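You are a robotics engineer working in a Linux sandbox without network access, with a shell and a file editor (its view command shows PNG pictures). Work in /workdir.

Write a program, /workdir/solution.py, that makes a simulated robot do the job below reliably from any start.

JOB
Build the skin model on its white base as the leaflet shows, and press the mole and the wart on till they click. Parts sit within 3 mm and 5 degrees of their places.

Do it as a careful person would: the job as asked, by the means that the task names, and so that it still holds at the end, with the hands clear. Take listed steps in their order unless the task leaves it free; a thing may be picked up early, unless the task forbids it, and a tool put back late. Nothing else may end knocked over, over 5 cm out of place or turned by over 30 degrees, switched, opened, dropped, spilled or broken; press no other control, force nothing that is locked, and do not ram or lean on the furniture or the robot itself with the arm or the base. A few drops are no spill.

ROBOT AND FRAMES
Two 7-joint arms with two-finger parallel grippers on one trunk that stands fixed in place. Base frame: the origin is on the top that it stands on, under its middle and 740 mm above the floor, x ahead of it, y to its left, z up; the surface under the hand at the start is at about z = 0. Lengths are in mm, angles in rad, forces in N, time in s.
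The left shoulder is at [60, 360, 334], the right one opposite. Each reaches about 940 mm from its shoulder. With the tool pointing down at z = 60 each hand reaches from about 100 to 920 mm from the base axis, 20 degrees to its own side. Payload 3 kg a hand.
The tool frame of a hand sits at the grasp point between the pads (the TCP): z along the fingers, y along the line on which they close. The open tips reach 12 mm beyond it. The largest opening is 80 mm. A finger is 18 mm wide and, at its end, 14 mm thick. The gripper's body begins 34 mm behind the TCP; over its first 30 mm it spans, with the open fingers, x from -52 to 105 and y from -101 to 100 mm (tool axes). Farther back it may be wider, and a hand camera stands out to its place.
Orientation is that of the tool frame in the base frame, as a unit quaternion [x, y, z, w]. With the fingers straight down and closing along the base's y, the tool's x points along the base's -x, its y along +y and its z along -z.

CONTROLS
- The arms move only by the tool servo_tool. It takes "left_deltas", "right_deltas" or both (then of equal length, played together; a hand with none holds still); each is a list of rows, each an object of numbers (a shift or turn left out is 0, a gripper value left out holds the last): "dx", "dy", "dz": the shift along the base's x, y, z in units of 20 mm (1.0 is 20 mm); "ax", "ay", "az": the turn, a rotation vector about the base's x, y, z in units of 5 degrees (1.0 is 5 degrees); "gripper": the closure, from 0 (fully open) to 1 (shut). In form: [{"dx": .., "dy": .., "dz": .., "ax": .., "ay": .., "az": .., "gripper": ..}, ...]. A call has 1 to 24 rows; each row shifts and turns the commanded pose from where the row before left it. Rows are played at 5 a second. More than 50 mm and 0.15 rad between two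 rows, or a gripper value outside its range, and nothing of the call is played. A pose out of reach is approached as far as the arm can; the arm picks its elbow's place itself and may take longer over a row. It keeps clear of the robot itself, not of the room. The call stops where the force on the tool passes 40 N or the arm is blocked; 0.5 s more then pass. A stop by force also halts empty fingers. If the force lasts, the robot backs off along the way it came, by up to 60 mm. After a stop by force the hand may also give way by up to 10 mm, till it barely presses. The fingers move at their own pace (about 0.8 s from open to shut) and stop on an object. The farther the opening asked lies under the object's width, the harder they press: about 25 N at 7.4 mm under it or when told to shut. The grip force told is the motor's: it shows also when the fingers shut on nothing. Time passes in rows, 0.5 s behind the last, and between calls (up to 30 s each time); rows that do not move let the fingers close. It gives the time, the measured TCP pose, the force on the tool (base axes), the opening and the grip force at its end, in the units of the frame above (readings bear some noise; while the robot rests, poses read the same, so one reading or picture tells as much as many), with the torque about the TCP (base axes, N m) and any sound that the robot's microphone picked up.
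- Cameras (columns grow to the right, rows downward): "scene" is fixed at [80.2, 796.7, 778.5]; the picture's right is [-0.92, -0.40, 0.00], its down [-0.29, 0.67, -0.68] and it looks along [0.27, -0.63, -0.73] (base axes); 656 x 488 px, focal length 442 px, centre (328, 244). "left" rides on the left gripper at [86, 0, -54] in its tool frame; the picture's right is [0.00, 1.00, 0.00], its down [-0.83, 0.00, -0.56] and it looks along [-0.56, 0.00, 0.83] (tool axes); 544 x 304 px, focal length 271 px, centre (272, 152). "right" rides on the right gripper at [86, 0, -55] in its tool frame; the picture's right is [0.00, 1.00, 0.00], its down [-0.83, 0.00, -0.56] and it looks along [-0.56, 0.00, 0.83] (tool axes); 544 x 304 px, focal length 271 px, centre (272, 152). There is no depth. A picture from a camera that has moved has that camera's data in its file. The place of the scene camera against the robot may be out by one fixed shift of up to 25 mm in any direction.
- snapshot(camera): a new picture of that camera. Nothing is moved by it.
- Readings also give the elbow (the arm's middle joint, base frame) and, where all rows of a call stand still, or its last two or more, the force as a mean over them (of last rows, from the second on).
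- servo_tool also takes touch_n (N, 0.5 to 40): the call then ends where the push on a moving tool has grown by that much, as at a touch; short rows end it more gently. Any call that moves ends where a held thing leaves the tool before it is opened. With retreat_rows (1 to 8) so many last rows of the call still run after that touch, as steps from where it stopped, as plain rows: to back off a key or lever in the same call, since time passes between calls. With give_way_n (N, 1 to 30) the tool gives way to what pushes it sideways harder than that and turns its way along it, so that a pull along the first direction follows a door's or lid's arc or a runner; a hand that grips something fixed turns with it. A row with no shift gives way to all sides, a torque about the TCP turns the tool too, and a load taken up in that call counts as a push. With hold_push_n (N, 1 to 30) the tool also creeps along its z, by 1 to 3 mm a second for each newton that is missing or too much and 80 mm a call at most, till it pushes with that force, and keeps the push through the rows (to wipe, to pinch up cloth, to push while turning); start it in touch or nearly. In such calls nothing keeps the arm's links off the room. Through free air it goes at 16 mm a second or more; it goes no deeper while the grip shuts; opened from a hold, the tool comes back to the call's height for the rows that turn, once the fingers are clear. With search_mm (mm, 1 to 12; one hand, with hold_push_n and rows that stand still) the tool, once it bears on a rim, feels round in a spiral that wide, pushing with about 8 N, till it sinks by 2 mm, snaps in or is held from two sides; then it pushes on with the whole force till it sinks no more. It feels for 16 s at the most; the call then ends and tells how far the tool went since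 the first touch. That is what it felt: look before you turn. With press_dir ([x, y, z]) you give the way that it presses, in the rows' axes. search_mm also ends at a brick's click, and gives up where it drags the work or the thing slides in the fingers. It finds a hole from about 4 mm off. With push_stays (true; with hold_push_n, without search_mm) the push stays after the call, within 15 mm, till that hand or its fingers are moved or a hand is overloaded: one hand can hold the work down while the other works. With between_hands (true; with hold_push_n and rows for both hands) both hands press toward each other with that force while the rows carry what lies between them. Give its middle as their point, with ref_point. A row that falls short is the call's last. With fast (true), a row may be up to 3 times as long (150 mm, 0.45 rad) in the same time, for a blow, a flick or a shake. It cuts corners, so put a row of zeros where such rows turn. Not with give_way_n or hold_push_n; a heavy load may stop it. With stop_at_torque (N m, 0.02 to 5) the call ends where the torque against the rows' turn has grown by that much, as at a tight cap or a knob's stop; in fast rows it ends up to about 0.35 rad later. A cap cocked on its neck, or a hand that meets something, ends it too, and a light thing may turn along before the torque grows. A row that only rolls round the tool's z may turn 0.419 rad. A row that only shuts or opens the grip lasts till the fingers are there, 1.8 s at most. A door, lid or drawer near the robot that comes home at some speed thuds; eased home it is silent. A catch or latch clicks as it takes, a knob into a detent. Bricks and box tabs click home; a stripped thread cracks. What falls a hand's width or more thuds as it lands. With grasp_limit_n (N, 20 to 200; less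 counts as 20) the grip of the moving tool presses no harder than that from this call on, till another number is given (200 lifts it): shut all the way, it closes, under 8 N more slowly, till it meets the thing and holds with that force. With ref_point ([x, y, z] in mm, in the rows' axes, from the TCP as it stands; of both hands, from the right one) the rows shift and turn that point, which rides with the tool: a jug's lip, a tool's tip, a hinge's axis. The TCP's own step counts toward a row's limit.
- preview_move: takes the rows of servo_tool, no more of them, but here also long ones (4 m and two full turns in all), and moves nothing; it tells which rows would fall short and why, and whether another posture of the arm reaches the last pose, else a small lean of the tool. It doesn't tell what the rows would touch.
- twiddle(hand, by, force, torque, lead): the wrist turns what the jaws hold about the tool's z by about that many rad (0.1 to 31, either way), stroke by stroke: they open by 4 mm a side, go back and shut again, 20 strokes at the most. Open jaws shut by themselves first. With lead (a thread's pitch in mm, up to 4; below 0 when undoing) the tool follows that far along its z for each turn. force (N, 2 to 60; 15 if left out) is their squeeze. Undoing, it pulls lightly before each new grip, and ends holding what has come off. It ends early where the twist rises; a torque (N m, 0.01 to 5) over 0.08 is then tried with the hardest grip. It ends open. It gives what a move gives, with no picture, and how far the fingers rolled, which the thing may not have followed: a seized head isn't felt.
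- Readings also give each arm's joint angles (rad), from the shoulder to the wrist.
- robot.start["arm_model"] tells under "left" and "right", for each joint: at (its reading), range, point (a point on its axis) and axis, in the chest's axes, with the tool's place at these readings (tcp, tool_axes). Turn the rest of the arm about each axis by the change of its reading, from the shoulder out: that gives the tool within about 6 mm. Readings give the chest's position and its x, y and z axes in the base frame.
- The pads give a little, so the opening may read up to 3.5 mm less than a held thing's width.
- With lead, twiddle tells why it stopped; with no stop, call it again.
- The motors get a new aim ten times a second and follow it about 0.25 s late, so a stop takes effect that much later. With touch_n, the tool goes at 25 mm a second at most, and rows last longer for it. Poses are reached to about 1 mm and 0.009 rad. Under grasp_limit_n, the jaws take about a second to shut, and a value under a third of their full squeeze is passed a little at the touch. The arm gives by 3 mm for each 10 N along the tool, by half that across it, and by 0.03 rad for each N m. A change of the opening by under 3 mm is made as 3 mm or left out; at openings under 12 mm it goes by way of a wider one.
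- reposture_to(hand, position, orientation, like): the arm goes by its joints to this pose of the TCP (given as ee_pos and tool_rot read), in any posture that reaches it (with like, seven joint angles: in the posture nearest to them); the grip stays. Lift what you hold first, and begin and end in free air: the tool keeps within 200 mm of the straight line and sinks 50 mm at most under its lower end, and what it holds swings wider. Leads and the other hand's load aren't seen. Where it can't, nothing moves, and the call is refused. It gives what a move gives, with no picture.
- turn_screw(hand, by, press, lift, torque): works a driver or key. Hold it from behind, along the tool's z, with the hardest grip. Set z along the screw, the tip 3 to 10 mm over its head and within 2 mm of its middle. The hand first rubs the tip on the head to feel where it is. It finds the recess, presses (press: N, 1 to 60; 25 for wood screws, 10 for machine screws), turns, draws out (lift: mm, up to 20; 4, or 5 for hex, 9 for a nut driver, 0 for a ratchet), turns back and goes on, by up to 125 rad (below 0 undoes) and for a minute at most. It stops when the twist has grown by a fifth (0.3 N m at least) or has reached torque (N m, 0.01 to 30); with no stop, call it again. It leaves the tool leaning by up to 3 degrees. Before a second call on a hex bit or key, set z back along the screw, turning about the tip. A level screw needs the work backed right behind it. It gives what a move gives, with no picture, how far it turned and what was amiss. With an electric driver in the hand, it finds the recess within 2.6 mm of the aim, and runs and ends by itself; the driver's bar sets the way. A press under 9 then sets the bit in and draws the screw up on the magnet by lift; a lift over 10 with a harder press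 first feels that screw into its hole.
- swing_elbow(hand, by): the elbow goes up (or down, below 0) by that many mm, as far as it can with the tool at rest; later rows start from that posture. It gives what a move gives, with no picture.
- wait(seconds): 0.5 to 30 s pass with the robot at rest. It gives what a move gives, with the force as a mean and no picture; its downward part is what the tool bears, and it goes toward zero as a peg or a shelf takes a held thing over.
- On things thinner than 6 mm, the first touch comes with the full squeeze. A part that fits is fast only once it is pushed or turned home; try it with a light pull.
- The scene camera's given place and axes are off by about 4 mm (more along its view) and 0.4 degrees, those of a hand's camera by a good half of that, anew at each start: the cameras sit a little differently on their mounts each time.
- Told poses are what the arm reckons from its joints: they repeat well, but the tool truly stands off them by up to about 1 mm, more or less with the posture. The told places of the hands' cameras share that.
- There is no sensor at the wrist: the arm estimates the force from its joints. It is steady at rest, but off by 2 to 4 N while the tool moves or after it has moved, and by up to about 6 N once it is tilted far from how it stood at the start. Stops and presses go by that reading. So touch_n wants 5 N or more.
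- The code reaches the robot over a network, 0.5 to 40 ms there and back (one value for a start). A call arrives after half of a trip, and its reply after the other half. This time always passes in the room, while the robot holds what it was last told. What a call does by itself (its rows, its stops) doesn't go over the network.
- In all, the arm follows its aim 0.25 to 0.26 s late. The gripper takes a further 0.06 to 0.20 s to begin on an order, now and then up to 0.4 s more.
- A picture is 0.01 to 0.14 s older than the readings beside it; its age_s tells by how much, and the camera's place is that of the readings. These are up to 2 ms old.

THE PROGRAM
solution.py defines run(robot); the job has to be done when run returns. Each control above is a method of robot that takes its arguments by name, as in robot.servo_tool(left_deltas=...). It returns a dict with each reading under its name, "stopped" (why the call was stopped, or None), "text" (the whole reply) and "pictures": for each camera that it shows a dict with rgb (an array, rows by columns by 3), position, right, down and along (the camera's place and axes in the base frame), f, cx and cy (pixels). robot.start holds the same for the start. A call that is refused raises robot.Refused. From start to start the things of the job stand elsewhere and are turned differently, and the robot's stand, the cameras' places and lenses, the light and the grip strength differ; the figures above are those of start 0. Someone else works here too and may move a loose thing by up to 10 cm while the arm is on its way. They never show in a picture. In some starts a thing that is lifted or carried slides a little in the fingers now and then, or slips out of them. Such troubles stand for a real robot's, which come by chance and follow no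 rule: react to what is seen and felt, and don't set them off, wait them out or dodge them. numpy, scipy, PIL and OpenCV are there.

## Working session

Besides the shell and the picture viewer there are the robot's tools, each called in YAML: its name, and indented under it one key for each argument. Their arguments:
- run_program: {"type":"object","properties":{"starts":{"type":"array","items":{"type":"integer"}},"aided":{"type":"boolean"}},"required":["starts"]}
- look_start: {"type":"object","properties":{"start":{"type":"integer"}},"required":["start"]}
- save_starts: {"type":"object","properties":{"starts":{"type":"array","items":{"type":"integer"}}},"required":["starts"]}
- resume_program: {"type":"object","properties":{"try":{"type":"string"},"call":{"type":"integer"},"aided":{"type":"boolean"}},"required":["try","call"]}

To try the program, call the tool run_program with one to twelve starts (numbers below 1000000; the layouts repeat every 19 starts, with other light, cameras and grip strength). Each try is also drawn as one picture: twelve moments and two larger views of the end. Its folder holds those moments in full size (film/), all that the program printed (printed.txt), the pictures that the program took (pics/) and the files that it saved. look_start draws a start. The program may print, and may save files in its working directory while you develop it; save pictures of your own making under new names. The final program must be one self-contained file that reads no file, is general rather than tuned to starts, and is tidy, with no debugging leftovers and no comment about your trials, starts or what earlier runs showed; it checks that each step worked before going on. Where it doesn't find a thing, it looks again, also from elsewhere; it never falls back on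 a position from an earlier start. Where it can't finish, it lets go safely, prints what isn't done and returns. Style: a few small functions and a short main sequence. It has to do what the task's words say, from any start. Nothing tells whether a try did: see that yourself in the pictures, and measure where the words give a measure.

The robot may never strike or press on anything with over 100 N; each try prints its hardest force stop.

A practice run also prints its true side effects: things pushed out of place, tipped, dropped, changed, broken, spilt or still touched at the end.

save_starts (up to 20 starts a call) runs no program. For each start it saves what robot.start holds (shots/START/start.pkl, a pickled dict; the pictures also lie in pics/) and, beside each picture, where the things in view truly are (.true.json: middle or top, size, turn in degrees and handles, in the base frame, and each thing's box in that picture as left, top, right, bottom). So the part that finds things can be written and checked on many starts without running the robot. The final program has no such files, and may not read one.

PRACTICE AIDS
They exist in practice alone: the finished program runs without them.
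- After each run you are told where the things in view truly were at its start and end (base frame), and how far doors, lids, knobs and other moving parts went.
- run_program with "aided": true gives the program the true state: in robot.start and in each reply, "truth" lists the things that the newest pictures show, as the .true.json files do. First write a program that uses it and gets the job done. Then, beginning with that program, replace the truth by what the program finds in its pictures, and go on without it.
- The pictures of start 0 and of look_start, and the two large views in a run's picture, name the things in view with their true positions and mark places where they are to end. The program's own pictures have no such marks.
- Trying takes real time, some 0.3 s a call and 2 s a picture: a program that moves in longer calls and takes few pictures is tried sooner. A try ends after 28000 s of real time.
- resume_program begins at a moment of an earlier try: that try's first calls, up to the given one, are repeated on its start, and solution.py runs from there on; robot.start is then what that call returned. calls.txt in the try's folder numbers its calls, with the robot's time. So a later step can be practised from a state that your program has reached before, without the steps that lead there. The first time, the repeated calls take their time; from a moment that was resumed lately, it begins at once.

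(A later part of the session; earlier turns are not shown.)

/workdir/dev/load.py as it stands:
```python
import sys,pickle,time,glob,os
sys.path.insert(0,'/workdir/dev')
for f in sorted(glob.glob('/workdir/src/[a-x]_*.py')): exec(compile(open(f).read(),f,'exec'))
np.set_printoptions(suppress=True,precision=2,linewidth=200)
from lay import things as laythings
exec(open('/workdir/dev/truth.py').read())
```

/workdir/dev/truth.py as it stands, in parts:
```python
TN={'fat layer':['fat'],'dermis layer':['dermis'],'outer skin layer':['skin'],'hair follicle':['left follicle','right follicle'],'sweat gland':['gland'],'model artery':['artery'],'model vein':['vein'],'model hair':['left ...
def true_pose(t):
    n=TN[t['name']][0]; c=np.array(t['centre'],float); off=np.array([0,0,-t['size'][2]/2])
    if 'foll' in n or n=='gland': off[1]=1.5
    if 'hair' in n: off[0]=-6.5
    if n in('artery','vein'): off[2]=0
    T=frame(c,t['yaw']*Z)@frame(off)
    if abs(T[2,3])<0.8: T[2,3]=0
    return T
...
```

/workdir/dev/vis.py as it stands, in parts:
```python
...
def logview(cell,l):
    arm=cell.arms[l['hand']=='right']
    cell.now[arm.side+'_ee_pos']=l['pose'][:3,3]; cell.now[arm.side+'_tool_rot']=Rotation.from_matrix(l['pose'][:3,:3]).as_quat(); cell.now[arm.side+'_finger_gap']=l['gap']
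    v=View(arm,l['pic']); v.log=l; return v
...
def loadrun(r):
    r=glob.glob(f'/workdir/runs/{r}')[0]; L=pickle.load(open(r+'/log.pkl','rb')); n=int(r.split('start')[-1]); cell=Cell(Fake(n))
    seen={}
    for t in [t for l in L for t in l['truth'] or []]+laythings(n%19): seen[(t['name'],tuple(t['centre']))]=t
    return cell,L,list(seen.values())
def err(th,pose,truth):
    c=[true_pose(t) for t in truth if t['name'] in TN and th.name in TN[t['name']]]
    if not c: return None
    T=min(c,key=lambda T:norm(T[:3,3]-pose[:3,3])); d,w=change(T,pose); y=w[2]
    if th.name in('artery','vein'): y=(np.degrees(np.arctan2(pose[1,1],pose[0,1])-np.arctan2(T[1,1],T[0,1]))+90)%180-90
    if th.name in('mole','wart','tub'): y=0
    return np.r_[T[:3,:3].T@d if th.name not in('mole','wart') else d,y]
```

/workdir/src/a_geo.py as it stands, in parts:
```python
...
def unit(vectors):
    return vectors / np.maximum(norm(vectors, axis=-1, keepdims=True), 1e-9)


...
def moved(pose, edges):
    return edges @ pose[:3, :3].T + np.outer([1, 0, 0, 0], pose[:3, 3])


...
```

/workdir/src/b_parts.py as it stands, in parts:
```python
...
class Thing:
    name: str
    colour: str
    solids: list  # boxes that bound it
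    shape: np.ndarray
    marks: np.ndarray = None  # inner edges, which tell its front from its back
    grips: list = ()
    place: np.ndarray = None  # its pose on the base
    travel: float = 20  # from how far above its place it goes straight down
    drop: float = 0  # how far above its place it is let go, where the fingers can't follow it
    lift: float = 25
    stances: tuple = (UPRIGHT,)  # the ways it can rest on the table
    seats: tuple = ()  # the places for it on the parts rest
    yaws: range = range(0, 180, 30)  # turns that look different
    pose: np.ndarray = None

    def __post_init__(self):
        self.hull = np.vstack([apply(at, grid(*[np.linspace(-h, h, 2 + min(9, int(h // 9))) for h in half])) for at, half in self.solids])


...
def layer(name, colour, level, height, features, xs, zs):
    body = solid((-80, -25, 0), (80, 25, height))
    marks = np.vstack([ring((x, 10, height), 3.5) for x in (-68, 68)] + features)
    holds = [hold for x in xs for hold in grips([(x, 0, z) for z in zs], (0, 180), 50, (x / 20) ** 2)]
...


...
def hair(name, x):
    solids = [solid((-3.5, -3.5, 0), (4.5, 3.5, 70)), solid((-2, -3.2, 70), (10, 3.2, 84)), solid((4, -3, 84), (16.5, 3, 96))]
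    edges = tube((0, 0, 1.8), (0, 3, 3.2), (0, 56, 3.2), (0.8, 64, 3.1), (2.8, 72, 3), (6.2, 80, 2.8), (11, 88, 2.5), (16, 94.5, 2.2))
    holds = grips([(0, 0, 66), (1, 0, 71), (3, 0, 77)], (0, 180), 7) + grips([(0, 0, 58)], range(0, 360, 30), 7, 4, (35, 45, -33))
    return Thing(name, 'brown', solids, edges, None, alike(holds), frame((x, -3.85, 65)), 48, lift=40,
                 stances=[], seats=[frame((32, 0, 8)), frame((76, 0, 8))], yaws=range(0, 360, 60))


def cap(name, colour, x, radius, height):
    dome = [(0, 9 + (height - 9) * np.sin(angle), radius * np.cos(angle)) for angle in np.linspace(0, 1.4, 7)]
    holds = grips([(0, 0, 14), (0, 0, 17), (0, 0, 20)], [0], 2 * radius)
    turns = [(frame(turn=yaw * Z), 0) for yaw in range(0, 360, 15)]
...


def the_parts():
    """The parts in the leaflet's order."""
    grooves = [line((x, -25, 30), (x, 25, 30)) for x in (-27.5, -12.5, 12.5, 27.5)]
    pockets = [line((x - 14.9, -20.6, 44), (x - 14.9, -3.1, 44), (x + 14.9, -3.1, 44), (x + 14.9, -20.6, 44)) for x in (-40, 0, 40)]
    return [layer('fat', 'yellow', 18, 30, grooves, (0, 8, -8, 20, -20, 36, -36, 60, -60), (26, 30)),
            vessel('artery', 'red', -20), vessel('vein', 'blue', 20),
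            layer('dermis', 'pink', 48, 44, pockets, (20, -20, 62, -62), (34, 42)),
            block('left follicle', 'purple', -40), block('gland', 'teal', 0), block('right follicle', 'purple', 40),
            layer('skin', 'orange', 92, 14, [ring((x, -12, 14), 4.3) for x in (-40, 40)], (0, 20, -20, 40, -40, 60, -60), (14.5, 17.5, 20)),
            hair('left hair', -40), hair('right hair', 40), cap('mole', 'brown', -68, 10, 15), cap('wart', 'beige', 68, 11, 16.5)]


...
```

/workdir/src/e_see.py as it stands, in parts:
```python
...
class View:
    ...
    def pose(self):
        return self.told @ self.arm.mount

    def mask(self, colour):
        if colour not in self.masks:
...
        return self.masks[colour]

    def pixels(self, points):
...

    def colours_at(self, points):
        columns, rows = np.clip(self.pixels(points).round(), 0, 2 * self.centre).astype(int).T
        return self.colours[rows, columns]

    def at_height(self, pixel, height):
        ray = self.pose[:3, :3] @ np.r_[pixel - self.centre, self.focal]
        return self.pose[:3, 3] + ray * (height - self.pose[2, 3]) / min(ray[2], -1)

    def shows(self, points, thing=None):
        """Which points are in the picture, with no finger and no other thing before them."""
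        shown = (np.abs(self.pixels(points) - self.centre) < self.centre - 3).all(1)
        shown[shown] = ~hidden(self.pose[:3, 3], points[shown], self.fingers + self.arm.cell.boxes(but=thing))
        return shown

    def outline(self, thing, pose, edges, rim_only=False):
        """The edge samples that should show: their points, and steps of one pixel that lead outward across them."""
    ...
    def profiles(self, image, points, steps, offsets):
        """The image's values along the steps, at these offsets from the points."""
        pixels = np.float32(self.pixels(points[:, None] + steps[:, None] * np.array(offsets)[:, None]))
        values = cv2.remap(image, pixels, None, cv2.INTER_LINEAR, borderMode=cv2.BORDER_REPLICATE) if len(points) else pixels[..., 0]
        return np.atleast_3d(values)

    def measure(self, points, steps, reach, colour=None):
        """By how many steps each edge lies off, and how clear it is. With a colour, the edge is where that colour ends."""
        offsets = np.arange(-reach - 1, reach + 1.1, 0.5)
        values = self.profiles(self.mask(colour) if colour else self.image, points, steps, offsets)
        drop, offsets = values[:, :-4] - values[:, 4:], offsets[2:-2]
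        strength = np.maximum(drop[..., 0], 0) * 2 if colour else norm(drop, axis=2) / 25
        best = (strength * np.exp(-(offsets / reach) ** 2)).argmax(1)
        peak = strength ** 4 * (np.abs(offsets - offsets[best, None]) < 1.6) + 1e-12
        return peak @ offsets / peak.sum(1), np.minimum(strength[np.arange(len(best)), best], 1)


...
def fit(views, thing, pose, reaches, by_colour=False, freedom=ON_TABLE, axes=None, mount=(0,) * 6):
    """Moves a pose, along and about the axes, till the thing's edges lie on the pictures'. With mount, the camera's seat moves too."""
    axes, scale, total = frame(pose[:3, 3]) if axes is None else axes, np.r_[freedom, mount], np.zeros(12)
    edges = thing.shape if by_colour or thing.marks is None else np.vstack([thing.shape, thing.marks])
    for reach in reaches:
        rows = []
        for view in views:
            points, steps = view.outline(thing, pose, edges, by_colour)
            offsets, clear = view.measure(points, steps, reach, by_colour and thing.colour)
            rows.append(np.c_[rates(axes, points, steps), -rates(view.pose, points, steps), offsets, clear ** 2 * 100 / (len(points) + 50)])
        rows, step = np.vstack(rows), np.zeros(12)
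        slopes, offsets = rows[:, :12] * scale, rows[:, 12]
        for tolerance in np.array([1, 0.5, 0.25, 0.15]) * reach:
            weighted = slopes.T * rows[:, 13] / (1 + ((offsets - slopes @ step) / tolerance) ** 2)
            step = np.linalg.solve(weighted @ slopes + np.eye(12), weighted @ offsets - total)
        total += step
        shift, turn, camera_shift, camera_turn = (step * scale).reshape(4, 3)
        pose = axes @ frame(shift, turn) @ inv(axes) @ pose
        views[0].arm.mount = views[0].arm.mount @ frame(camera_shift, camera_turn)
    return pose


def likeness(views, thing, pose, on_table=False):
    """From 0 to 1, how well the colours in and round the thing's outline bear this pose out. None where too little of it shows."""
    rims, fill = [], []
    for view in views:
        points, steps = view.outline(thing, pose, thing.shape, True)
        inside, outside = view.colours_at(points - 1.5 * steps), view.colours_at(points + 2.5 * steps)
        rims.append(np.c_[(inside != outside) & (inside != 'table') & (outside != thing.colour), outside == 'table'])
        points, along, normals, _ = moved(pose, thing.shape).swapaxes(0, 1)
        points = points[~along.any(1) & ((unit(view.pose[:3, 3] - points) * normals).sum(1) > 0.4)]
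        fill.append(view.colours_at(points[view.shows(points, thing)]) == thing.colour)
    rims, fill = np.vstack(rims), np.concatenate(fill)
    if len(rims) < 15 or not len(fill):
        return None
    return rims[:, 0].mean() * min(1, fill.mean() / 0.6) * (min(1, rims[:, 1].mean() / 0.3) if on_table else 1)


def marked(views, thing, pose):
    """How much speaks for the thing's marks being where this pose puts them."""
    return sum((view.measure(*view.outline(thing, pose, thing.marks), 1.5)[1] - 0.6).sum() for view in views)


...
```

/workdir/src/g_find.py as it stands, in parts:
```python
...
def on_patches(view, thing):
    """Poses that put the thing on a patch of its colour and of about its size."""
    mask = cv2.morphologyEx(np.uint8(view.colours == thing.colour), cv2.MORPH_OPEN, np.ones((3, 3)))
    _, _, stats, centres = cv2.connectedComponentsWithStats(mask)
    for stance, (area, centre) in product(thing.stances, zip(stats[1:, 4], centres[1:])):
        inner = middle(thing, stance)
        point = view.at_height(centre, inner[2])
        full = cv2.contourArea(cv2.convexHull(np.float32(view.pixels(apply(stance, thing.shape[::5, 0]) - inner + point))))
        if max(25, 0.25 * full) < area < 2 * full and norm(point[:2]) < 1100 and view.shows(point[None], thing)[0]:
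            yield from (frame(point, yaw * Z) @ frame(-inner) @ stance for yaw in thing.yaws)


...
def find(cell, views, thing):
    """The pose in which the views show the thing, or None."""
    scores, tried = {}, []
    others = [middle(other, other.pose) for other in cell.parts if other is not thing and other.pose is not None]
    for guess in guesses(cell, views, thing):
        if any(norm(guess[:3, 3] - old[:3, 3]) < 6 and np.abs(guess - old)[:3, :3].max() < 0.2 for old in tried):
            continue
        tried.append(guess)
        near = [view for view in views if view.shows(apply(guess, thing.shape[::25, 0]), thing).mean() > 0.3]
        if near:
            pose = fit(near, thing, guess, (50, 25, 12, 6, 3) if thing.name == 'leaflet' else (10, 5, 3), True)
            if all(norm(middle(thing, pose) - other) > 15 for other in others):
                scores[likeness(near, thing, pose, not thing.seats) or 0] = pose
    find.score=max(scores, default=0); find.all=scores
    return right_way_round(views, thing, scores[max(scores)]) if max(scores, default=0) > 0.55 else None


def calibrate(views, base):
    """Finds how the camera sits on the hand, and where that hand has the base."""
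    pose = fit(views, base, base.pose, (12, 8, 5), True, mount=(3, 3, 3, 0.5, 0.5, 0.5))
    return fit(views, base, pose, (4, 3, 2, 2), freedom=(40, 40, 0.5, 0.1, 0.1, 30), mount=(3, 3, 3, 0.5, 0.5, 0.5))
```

View /workdir/v/m.png

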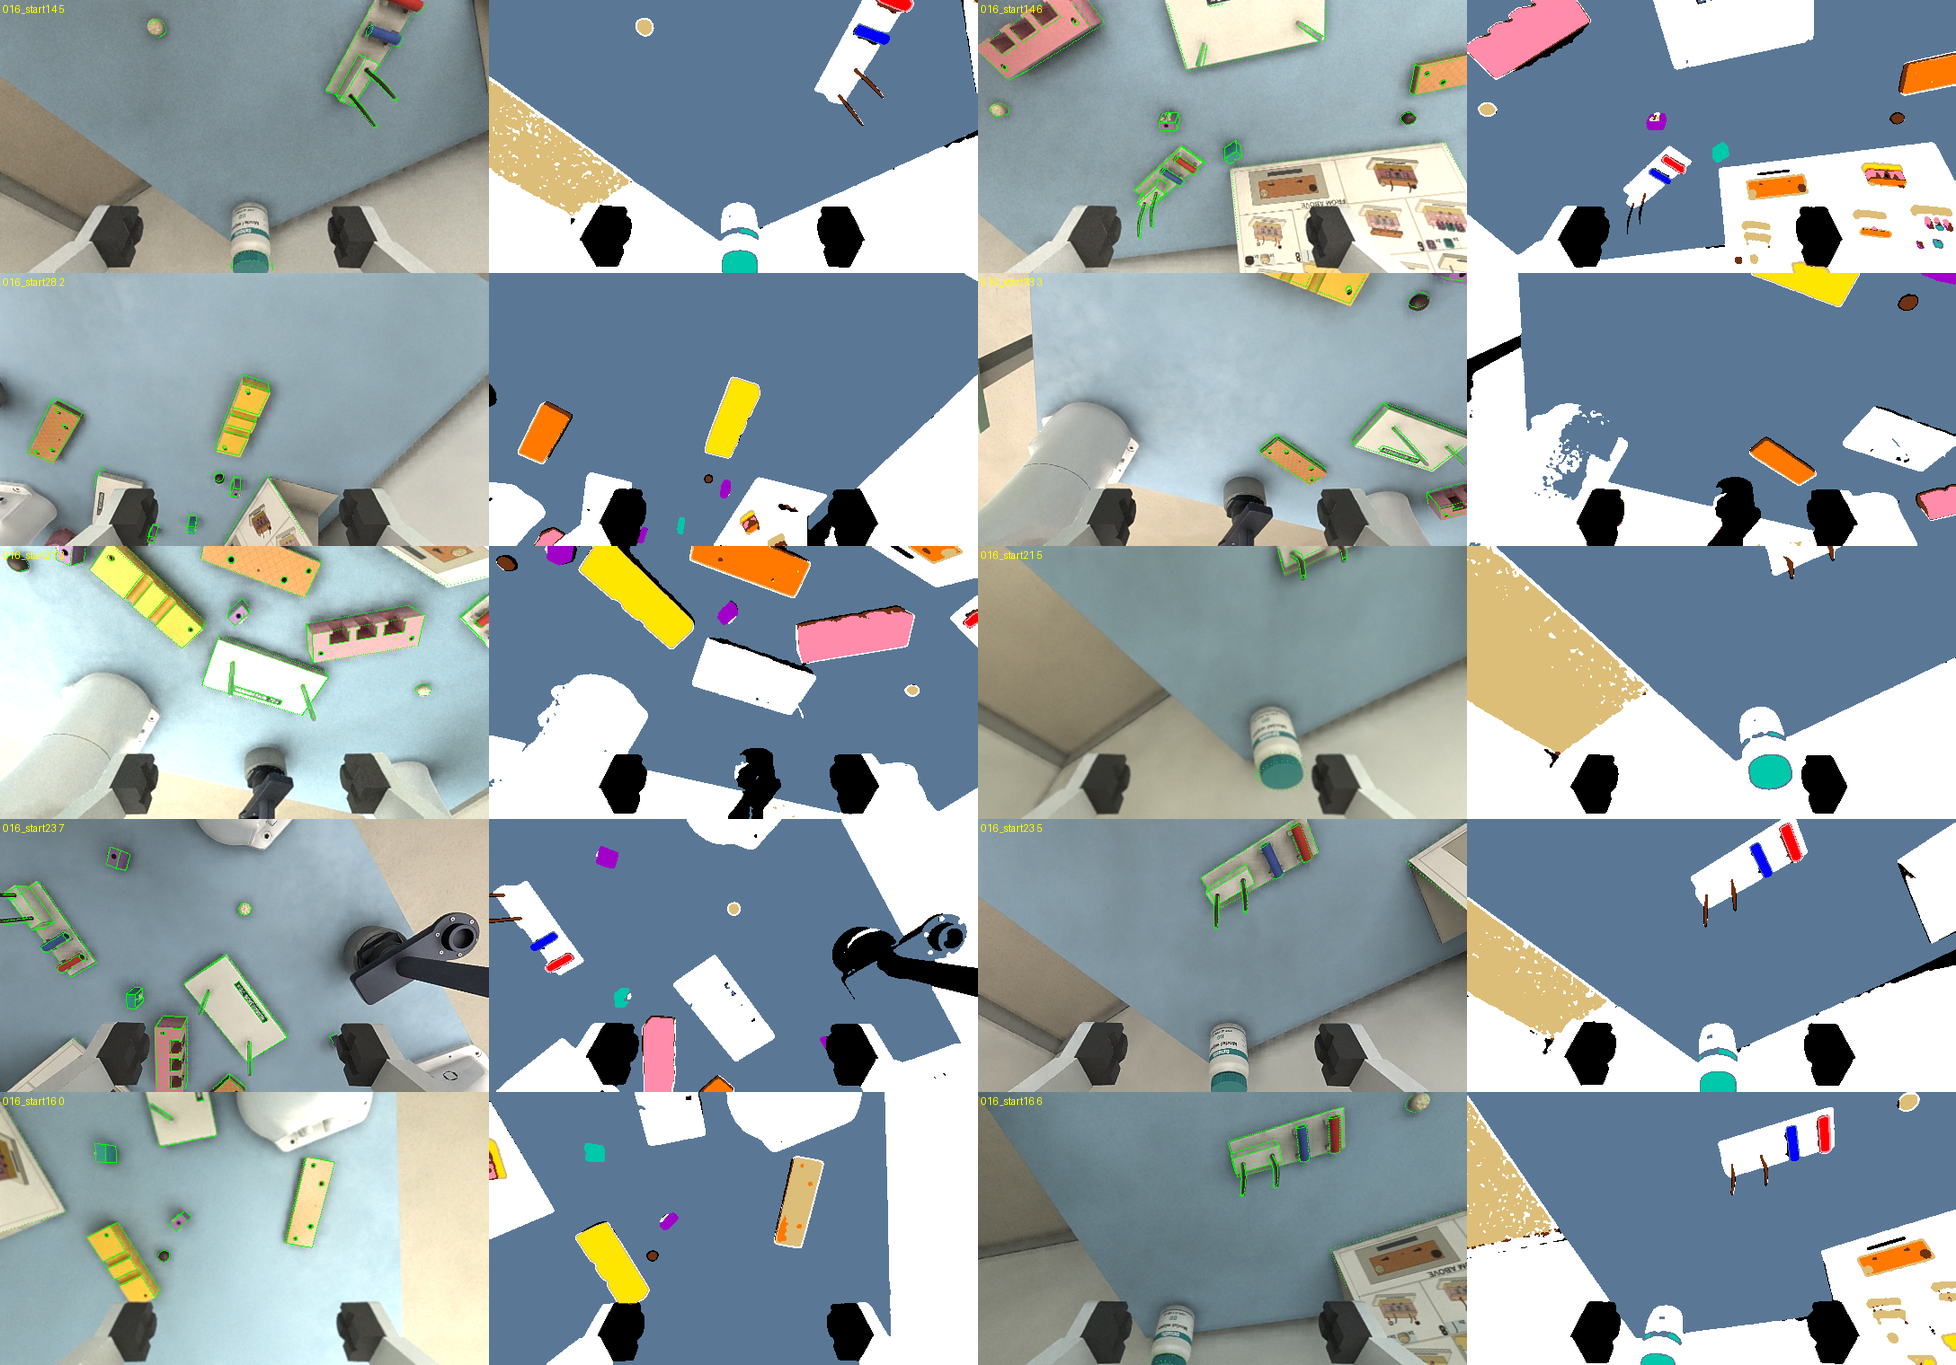

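```bash
cd /workdir && python - <<'E'
s=open('/workdir/src/b_parts.py').read()
s=s.replace("layer('skin', 'orange'","layer('skin', 'orange beige'").replace("Thing(name, 'brown', solids","Thing(name, 'brown black', solids").replace("cap('wart', 'beige'","cap('wart', 'beige'")
s=s.replace("    colour: str\n","    colours: str\n")
open('/workdir/src/b_parts.py','w').write(s)

s=open('/workdir/src/e_see.py').read()
s=s.replace("""    def mask(self, colour):
        if colour not in self.masks:
            self.masks[colour] = cv2.GaussianBlur(np.float32(self.colours == colour), (0, 0), 0.7)
        return self.masks[colour]
""","""    def mask(self, colours):
        if colours not in self.masks:
            self.masks[colours] = cv2.GaussianBlur(np.float32(np.isin(self.colours, colours.split())), (0, 0), 0.7)
        return self.masks[colours]
""")
a=s.index("    def colours_at"); b=s.index("    def at_height"); s=s[:a]+s[b:]
s=s.replace("reach, colour=None)","reach, colours=None)").replace("With a colour, the edge is where that colour ends","With colours, the edge is where those end").replace("self.mask(colour) if colour else","self.mask(colours) if colours else").replace("* 2 if colour else","* 2 if colours else").replace("by_colour and thing.colour)","by_colour and thing.colours)")
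a=s.index("def likeness"); b=s.index("def marked")
s=s[:a]+'''def likeness(views, thing, pose):
    """The share of the thing's outline at which its colour ends, less where little has that colour within; and how much of it the views show."""
    rims, fill, seen = [], [], 0
    for view in views:
        points, steps = view.outline(thing, pose, thing.shape, True)
        own, table = (view.profiles(view.mask(colours), points, steps, (-2.5, -1, 1.5, 3))[..., 0] for colours in (thing.colours, 'table'))
        rims.append((own[:, :2].max(1) - own[:, 2:].min(1) > 0.4) | (table[:, 2:].max(1) - table[:, :2].min(1) > 0.6))
        points, along, normals, _ = moved(pose, thing.shape).swapaxes(0, 1)
        points = points[~along.any(1) & ((unit(view.pose[:3, 3] - points) * normals).sum(1) > 0.4)]
        shown = view.shows(points, thing)
        fill.append(view.profiles(view.mask(thing.colours), points[shown], 0 * points[shown], [0]).ravel())
        seen += shown.sum() / max(1, len(shown))
    rims, fill = np.concatenate(rims), np.concatenate(fill)
    return (rims.mean() * min(1, fill.mean() / 0.6), seen) if len(rims) and len(fill) else (0, 0)


'''+s[b:]
open('/workdir/src/e_see.py','w').write(s)

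s=open('/workdir/src/g_find.py').read()
s=s.replace("np.uint8(view.colours == thing.colour)","np.uint8(view.mask(thing.colours) > 0.5)")
s=s.replace("""                scores[likeness(near, thing, pose, not thing.seats) or 0] = pose
""","""                share, seen = likeness(near, thing, pose)
                scores[share * seen / (seen + 0.3)] = pose
""").replace("> 0.55 else None","> 0.5 else None")
s=s.replace("and norm(point[:2]) < 1100 and","and -50 < point[0] < 800 and abs(point[1]) < 900 and")
open('/workdir/src/g_find.py','w').write(s)
E
cat > dev/t2.py <<'E'
exec(open('/workdir/dev/vis.py').read())
def calib(cell,L,truth):
    T=cell.things; out=[]
    for arm in cell.arms:
        cv=[logview(cell,l) for l in L if l['tag']=='calib' and l['hand']==arm.side]
        if len(cv)>=3: p=calibrate(cv,T['base']); out+=cv
        else:
            for n in ('fat','skin','dermis'):
                cv=[logview(cell,l) for l in L if l['tag'].startswith('inspect') and l['hand']==arm.side or l['tag']=='survey' and l['hand']==arm.side]
                P=[true_pose(t) for t in truth if t['name'] in TN and n in TN[t['name']]][0]
                if sum(v.shows(P[None,:3,3]).sum() for v in cv)>4:
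                    p=fit(cv,T[n],P,(10,6),True,(1,1,0,0,0,.5),mount=(3,3,3,.5,.5,.5)); fit(cv,T[n],p,(4,3,2),False,(1,1,0,0,0,.5),mount=(1,1,1,.2,.2,.2))
    return out
if __name__=='__main__':
  for r in sys.argv[1:]:
    cell,L,truth=loadrun(r); t0=time.time(); views=[logview(cell,l) for l in L if l['tag']=='survey']; s=''
    T=cell.things
    for th in [T['leaflet'],T['base'],None,T['tub'],T['rest']]+cell.parts:
        if th is None: views+=calib(cell,L,truth); continue
        if th.name=='artery': views+=[logview(cell,l) for l in L if l['tag']=='inspect vein']
        th.pose=find(cell,views,th)
        if th.pose is None: s+=' [%s NONE %.2f]'%(th.name,find.score); continue
        e=err(th,th.pose,truth); far=[k for k,p in find.all.items() if norm(p[:3,3]-th.pose[:3,3])>30]
        if e is None or norm(e[:3])>6 or abs(e[3])>8 or find.score<0.62: s+=' [%s %s %.2f]'%(th.name,e if e is None else e.round(),find.score)
        if far and max(far)>0.4 and not th.name.startswith('left'): s+=' (%s rival %.2f/%.2f %s)'%(th.name,max(far),find.score,find.all[max(far)][:2,3].round())
    print(r,'%.0fs'%(time.time()-t0),s,flush=True)
E
export OMP_NUM_THREADS=1 OPENBLAS_NUM_THREADS=1; ls runs | grep -E '^01[56]' | xargs -P2 -n1 python dev/t2.py
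```

```text
015_start10 18s  (leaflet rival 0.44/0.73 [657.  37.]) [tub NONE 0.00] (rest rival 0.49/0.71 [ 308. -422.]) (fat rival 0.47/0.94 [316. 197.]) (dermis rival 0.43/0.95 [ 321. -246.]) (wart rival 0.55/0.77 [ 349. -785.])
015_start11 20s  (base rival 0.41/0.92 [274. 110.]) [tub NONE 0.00] (rest rival 0.41/0.82 [ 798. -525.]) (fat rival 0.48/0.93 [286. 362.]) (skin rival 0.48/0.96 [  97. -874.]) (wart rival 0.67/0.91 [  26. -792.])
015_start13 15s  (leaflet rival 0.45/0.78 [654.  47.]) [tub NONE 0.00] (rest rival 0.45/0.81 [ 785. -688.]) (fat rival 0.44/0.93 [261. 225.]) (wart rival 0.42/0.97 [ 309. -869.])
016_start14 22s  (leaflet rival 0.44/0.74 [664. 242.]) [tub NONE 0.42] (rest rival 0.50/0.70 [ 204. -853.]) (dermis rival 0.45/0.94 [ 224. -308.]) (skin rival 0.45/0.90 [419. 320.]) [left hair [-0.  1. -0.  1.] 0.56] [right hair [-3.  1. -0.  0.] 0.51] (wart rival 0.69/0.91 [200. 749.])
016_start15 15s  (leaflet rival 0.47/0.74 [680. 323.]) (skin rival 0.59/0.95 [399. 213.]) [left hair [ 0.  1.  0. 48.] 0.76] [right hair [ 1. -2.  0. 49.] 0.65] (wart rival 0.66/0.94 [ -37. -677.])
016_start16 13s  (leaflet rival 0.45/0.85 [640. 209.]) [tub NONE 0.42] [skin [ 0. -9.  0.  6.] 0.57] (mole rival 0.52/0.88 [155.  50.]) (wart rival 0.57/0.96 [ 245. -526.])
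016_start17 15s  (rest rival 0.44/0.82 [ 402. -176.]) (skin rival 0.44/0.94 [305. 446.]) [mole [5. 3. 0. 0.] 0.55] (wart rival 0.62/0.92 [ -39. -520.])
016_start18 14s  (leaflet rival 0.41/0.83 [674. 401.]) (rest rival 0.48/0.81 [ 433. -155.]) (skin rival 0.61/0.95 [391. 327.]) (wart rival 0.56/0.87 [  26. -618.])
016_start19 14s  (leaflet rival 0.45/0.70 [633. 290.]) [tub NONE 0.00] (rest rival 0.48/0.83 [ 373. -219.]) (fat rival 0.48/0.92 [453. 314.]) (wart rival 0.71/0.94 [ 166. -549.])
016_start20 13s  [leaflet [ 2. -5.  0.  1.] 0.57] [tub NONE 0.43] (rest rival 0.60/0.80 [628. 799.]) (fat rival 0.52/0.88 [296. 373.]) (skin rival 0.47/0.88 [527. 388.]) (wart rival 0.69/0.94 [  13. -788.])
016_start22 14s  (leaflet rival 0.41/0.75 [658. -43.]) [tub NONE 0.47] (rest rival 0.58/0.75 [624. 802.]) (skin rival 0.48/0.93 [416. 305.]) [left hair [ -1.   2.   0. -12.] 0.88] (wart rival 0.57/0.94 [  85. -762.])
016_start21 19s  (leaflet rival 0.46/0.76 [593. 192.]) [tub NONE 0.32] (rest rival 0.47/0.82 [314. 847.]) (fat rival 0.57/0.94 [316. 345.]) [gland [1. 2. 0. 9.] 0.79] [right follicle [ -3.   1.   0. -22.] 0.65] (skin rival 0.53/0.95 [407. 218.]) (mole rival 0.44/0.74 [420. -61.]) (wart rival 0.68/0.91 [198. 860.])
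016_start26 13s  (leaflet rival 0.41/0.76 [ 661. -196.]) [tub NONE 0.00] (rest rival 0.51/0.79 [ 379. -472.]) (skin rival 0.58/0.96 [  80. -900.]) [right hair [-0. -2.  0.  7.] 0.53] (mole rival 0.61/0.92 [ 125. -488.]) (wart rival 0.61/0.94 [321. 585.])
016_start23 22s  [tub None 0.50] (rest rival 0.46/0.76 [627. 700.]) (fat rival 0.45/0.85 [327. 401.]) (skin rival 0.46/0.95 [427. 103.]) (mole rival 0.44/0.93 [430. 715.]) (wart rival 0.60/0.96 [165. 742.])
016_start28 12s  [leaflet [ 6.  4.  0. -0.] 0.83] (leaflet rival 0.55/0.83 [ 697. -306.]) [tub NONE 0.00] (rest rival 0.64/0.79 [ 770. -907.]) (dermis rival 0.45/0.85 [ 133. -519.])
```

```bash
cd /workdir; ls; ls src dev runs; wc -l src/*; cat src/a_geo.py src/b_parts.py
```

```text
dev
old
pics
runs
shots
solution.py
src
start0
v
dev:
ba.py
ba1.py
c1.py
calL.pkl
calR.pkl
diag.py
draw.py
e1.py
e10.py
e2.py
e3.py
e4.py
e5.py
e6.py
e7.py
e8.py
e9.py
kin0.py
lay.py
lib0.py
load.py
m1.py
m2.py
mk.sh
mont.py
plan1.py
plan2.py
rect.py
sc.py
sc2.py
sc3.py
sum7.sh
t1.py
t2.py
t3.py
tri.py
truth.py
vis.py
z1.py

runs:
002_start5
003_start5
004_start5
005_start5
006_start0
007_start9
008_start16
009_start5
010_start5
011_start16
011_start5
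012_start5
013_start12
013_start24
013_start3
013_start8
014_start0
014_start1
014_start2
014_start3
014_start4
014_start6
014_start7
014_start9
015_start10
015_start11
015_start13
016_start14
016_start15
016_start16
016_start17
016_start18
016_start19
016_start20
016_start21
016_start22
016_start23
016_start26
016_start28

src:
a_geo.py
b_parts.py
c_arm.py
d_move.py
e_see.py
f_plan.py
g_find.py
  111 src/a_geo.py
  104 src/b_parts.py
   87 src/c_arm.py
  194 src/d_move.py
  153 src/e_see.py
   66 src/f_plan.py
   74 src/g_find.py
  789 total
"""Builds the skin model on its base: layers, vessels, blocks, hairs, mole and wart.

Lengths are in mm and angles in degrees, joint angles in rad. Poses are 4 x 4 matrices.
A part's frame has x to the right as seen from the label, y to the back and z up.
"""
from collections import namedtuple
from dataclasses import dataclass
from itertools import product

import cv2
import numpy as np
from numpy.linalg import inv, norm
from scipy.sparse.csgraph import dijkstra
from scipy.spatial.transform import Rotation

X, Y, Z = np.eye(3)
UPRIGHT, DOWN = np.eye(4), np.diag([-1.0, 1, -1, 1])


class Trouble(Exception):
    """A step did not go as it should."""


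# ---------------------------------------------------------------- poses and shapes

def frame(at=(0, 0, 0), turn=(0, 0, 0)):
    pose = np.eye(4)
    pose[:3, :3] = cv2.Rodrigues(np.radians(np.array(turn, float)))[0]
    pose[:3, 3] = at
    return pose


def aimed(at, heading, tilt=0):
    """A tool pose that points down, leaning by tilt, with its camera on the side opposite the heading."""
    return frame(at, heading * Z) @ frame(turn=tilt * Y) @ DOWN


def raised(pose, by):
    return frame(by * Z) @ pose


def apply(pose, points):
    return points @ pose[..., :3, :3].swapaxes(-1, -2) + pose[..., None, :3, 3]


def change(start, end):
    """The shift and the rotation vector that lead from one pose to another."""
    turn = Rotation.from_matrix(end[:3, :3] @ start[:3, :3].T)
    return end[:3, 3] - start[:3, 3], turn.as_rotvec(degrees=True)


def unit(vectors):
    return vectors / np.maximum(norm(vectors, axis=-1, keepdims=True), 1e-9)


def grid(*axes):
    return np.array(list(product(*axes)), float)


def balls(radius, *axes):
    centres = grid(*axes)
    return np.c_[centres, np.full(len(centres), radius)]


def solid(low, high, pose=UPRIGHT):
    """A box, as the pose of its middle and its half size."""
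    low, high = np.array(low, float), np.array(high, float)
    return pose @ frame((low + high) / 2), (high - low) / 2


def line(*corners, faces=(Z, Z)):
    """Samples of an edge. Each holds a point, the edge's direction and the normals of the two faces that meet there."""
    corners, rows = np.array(corners, float), []
    for start, end in zip(corners, corners[1:]):
        count = min(60, 1 + int(norm(end - start) / 1.5))
        rows += [(start + (end - start) * (i + 0.5) / count, unit(end - start), *faces) for i in range(count)]
    return np.array(rows)


def moved(pose, edges):
    return edges @ pose[:3, :3].T + np.outer([1, 0, 0, 0], pose[:3, 3])


def box(at, half):
    """Samples of a box's edges and faces. Those of a face have no direction."""
    rows = []
    for a, b, c in (X, Y, Z), (Y, Z, X), (Z, X, Y):
        rows += [line((i * b + j * c - a) * half, (i * b + j * c + a) * half, faces=(i * b, j * c)) for i, j in grid((-1, 1), (-1, 1))]
        steps = [np.linspace(-0.7, 0.7, 2 + int(half @ axis / 10)) for axis in (b, c)]
        rows.append([((i * a + j * b + k * c) * half, 0 * a, i * a, i * a) for i, j, k in grid((-1, 1), *steps)])
    return moved(at, np.vstack(rows))


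def ring(at, radius, face=Z, wall=False):
    """The edge of a hole in a face, or with wall the edge of a round body."""
    spokes = np.array([frame(turn=angle * Z)[:3, 0] for angle in range(0, 360, 12)])
    return np.array([(at + radius * spoke, np.cross(Z, spoke), face, spoke if wall else face) for spoke in spokes])


def tube(*spine):
    """Samples of a round body through rows of x, z and radius."""
    spine, rows = np.array(spine, float), []
    for start, end in zip(spine, spine[1:]):
        run, rise, widening = end - start
        count, lean = 1 + int(norm(end - start) / 2), frame(turn=np.degrees(np.arctan2(run, rise)) * Y)
        for x, z, radius in start + np.outer(np.arange(count) + 0.5, end - start) / count:
            points, _, _, spokes = ring(0, radius, wall=True).swapaxes(0, 1)
            normals = unit(spokes * np.hypot(run, rise) - widening * Z)
            rows.append(moved(frame((x, 0, z)) @ lean, np.stack([points, 0 * points, normals, normals], 1)))
    ends = [ring(0, spine[0, 2], -Z, True), ring(0, spine[-1, 2], Z, True)]
    return np.vstack([*rows, moved(frame((spine[0, 0], 0, spine[0, 1])), ends[0]), moved(frame((spine[-1, 0], 0, spine[-1, 1])) @ lean, ends[1])])


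# ---------------------------------------------------------------- the things

Grip = namedtuple('Grip', 'pose width cost kind')
TILTS = (0, 12, -12, 24, -23, 35, -33, 45)


@dataclass(eq=False)
class Thing:
    name: str
    colours: str
    solids: list  # boxes that bound it
    shape: np.ndarray
    marks: np.ndarray = None  # inner edges, which tell its front from its back
    grips: list = ()
    place: np.ndarray = None  # its pose on the base
    travel: float = 20  # from how far above its place it goes straight down
    drop: float = 0  # how far above its place it is let go, where the fingers can't follow it
    lift: float = 25
    stances: tuple = (UPRIGHT,)  # the ways it can rest on the table
    seats: tuple = ()  # the places for it on the parts rest
    yaws: range = range(0, 180, 30)  # turns that look different
    pose: np.ndarray = None

    def __post_init__(self):
        self.hull = np.vstack([apply(at, grid(*[np.linspace(-h, h, 2 + min(9, int(h // 9))) for h in half])) for at, half in self.solids])


def grips(points, headings, width, cost=0, tilts=TILTS):
    return [(aimed(at, heading, tilt), width, cost + abs(tilt) / 15 + rank / 4)
            for rank, at in enumerate(points) for heading in headings for tilt in tilts]


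def alike(holds, turns=((UPRIGHT, 0),)):
    """The grips, repeated by each of the part's symmetries. Grips of one kind hold it alike."""
    return [Grip(turn @ pose, width, cost + extra, kind) for kind, (pose, width, cost) in enumerate(holds) for turn, extra in turns]


def layer(name, colour, level, height, features, xs, zs):
    body = solid((-80, -25, 0), (80, 25, height))
    marks = np.vstack([ring((x, 10, height), 3.5) for x in (-68, 68)] + features)
    holds = [hold for x in xs for hold in grips([(x, 0, z) for z in zs], (0, 180), 50, (x / 20) ** 2)]
    return Thing(name, colour, [body], box(*body), marks, alike(holds), frame((0, 8, level)), 123 - level)


def vessel(name, colour, x):
    holds = grips([(0, 0, 7), (0, 0, 10)], [0], 50, tilts=[0])
    holds += grips([(0, y, 8) for y in (0, 10, -10, 19, -19)], [90], 14, 3)
    turns = [(frame(turn=flip * Z) @ frame(turn=roll * Y), abs(roll) / 15) for flip in (0, 180) for roll in TILTS]
    edges = moved(frame(turn=90 * X), tube((0, -25, 7), (0, 25, 7)))
    return Thing(name, colour, [solid((-6, -25, -6), (6, 25, 6))], edges, None, alike(holds, turns), frame((x, 8, 48)), 12, 7,
                 stances=[frame(7 * Z)], seats=[frame((-66, 0, 20)), frame((-21, 0, 20))])


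def block(name, colour, x):
    holds = grips([(0, 0, 35), (0, 0, 38)], (90, -90), 28.6) + grips([(0, 0, 24)], (90, -90), 28.6, 1)
    holds += grips([(0, -1.5, 22)], (0, 180), 19.5, 2)
    relief = np.vstack([line((u, -10.5, 6), (u, -10.5, 28), faces=[unit(Z - 2 * Y)] * 2) for u in (-3, 3)])
    return Thing(name, colour, [solid((-14.3, -11.3, 0), (14.3, 8.3, 34))], box(*solid((-14.3, -8.25, 0), (14.3, 8.25, 34))),
                 relief, alike(holds), frame((x, -3.85, 58)), 28, 13)


def hair(name, x):
    solids = [solid((-3.5, -3.5, 0), (4.5, 3.5, 70)), solid((-2, -3.2, 70), (10, 3.2, 84)), solid((4, -3, 84), (16.5, 3, 96))]
    edges = tube((0, 0, 1.8), (0, 3, 3.2), (0, 56, 3.2), (0.8, 64, 3.1), (2.8, 72, 3), (6.2, 80, 2.8), (11, 88, 2.5), (16, 94.5, 2.2))
    holds = grips([(0, 0, 66), (1, 0, 71), (3, 0, 77)], (0, 180), 7) + grips([(0, 0, 58)], range(0, 360, 30), 7, 4, (35, 45, -33))
    return Thing(name, 'brown black', solids, edges, None, alike(holds), frame((x, -3.85, 65)), 48, lift=40,
                 stances=[], seats=[frame((32, 0, 8)), frame((76, 0, 8))], yaws=range(0, 360, 60))


def cap(name, colour, x, radius, height):
    dome = [(0, 9 + (height - 9) * np.sin(angle), radius * np.cos(angle)) for angle in np.linspace(0, 1.4, 7)]
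    holds = grips([(0, 0, 14), (0, 0, 17), (0, 0, 20)], [0], 2 * radius)
    turns = [(frame(turn=yaw * Z), 0) for yaw in range(0, 360, 15)]
    return Thing(name, colour, [solid((-9, -9, 0), (9, 9, 16))], tube((0, 0, radius), *dome)[:-30], None, alike(holds, turns), frame((x, 18, 107)), 17, yaws=[0])


def the_parts():
    """The parts in the leaflet's order."""
    grooves = [line((x, -25, 30), (x, 25, 30)) for x in (-27.5, -12.5, 12.5, 27.5)]
    pockets = [line((x - 14.9, -20.6, 44), (x - 14.9, -3.1, 44), (x + 14.9, -3.1, 44), (x + 14.9, -20.6, 44)) for x in (-40, 0, 40)]
    return [layer('fat', 'yellow', 18, 30, grooves, (0, 8, -8, 20, -20, 36, -36, 60, -60), (26, 30)),
            vessel('artery', 'red', -20), vessel('vein', 'blue', 20),
            layer('dermis', 'pink', 48, 44, pockets, (20, -20, 62, -62), (34, 42)),
            block('left follicle', 'purple', -40), block('gland', 'teal', 0), block('right follicle', 'purple', 40),
            layer('skin', 'orange beige', 92, 14, [ring((x, -12, 14), 4.3) for x in (-40, 40)], (0, 20, -20, 40, -40, 60, -60), (14.5, 17.5, 20)),
            hair('left hair', -40), hair('right hair', 40), cap('mole', 'brown', -68, 10, 15), cap('wart', 'beige', 68, 11, 16.5)]


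def the_fixtures():
    posts = [solid((x - 3, 15, 18), (x + 3, 21, 115)) for x in (-68, 68)]
    rods = np.vstack([moved(frame((x, 18, 0)), tube((0, 20, 3), (0, 110, 3))[:-60]) for x in (-68, 68)])
    label = line((-50, -40.8, 18), (50, -40.8, 18), (50, -29.3, 18), (-50, -29.3, 18), (-50, -40.8, 18))
    tray, stand = solid((-85, -30, 0), (85, 30, 4)), solid((15, -12, 4), (85, 12, 32))
    slope = frame((0, -96, 0), 63 * X)
    sheet = box(*solid((-210, 0, -2), (210, 297, 0), slope))
    return [Thing('leaflet', 'white', [solid((-215, -5, -8), (215, 300, 5), slope), solid((-215, -20, 0), (215, 100, 150))],
                  sheet[(sheet[:, 0, 2] < 130)]),
            Thing('tub', 'teal', [solid((-45, -45, 0), (45, 45, 142))], tube((0, 122, 41), (0, 140, 41)), yaws=[0]),
            Thing('base', 'white', [solid((-105, -50, 0), (105, 50, 18))] + posts,
                  box(*solid((-104.6, -49.6, 0.4), (104.6, 49.6, 17.6))), np.vstack([rods, label])),
            Thing('rest', 'white', [tray, stand], box(*tray), box(*stand)),
            Thing('wall', None, [solid((x, -1500, z), (1000, 1500, 1500)) for x, z in ((780, 0), (680, 510), (590, 600))], None, pose=UPRIGHT)]
```

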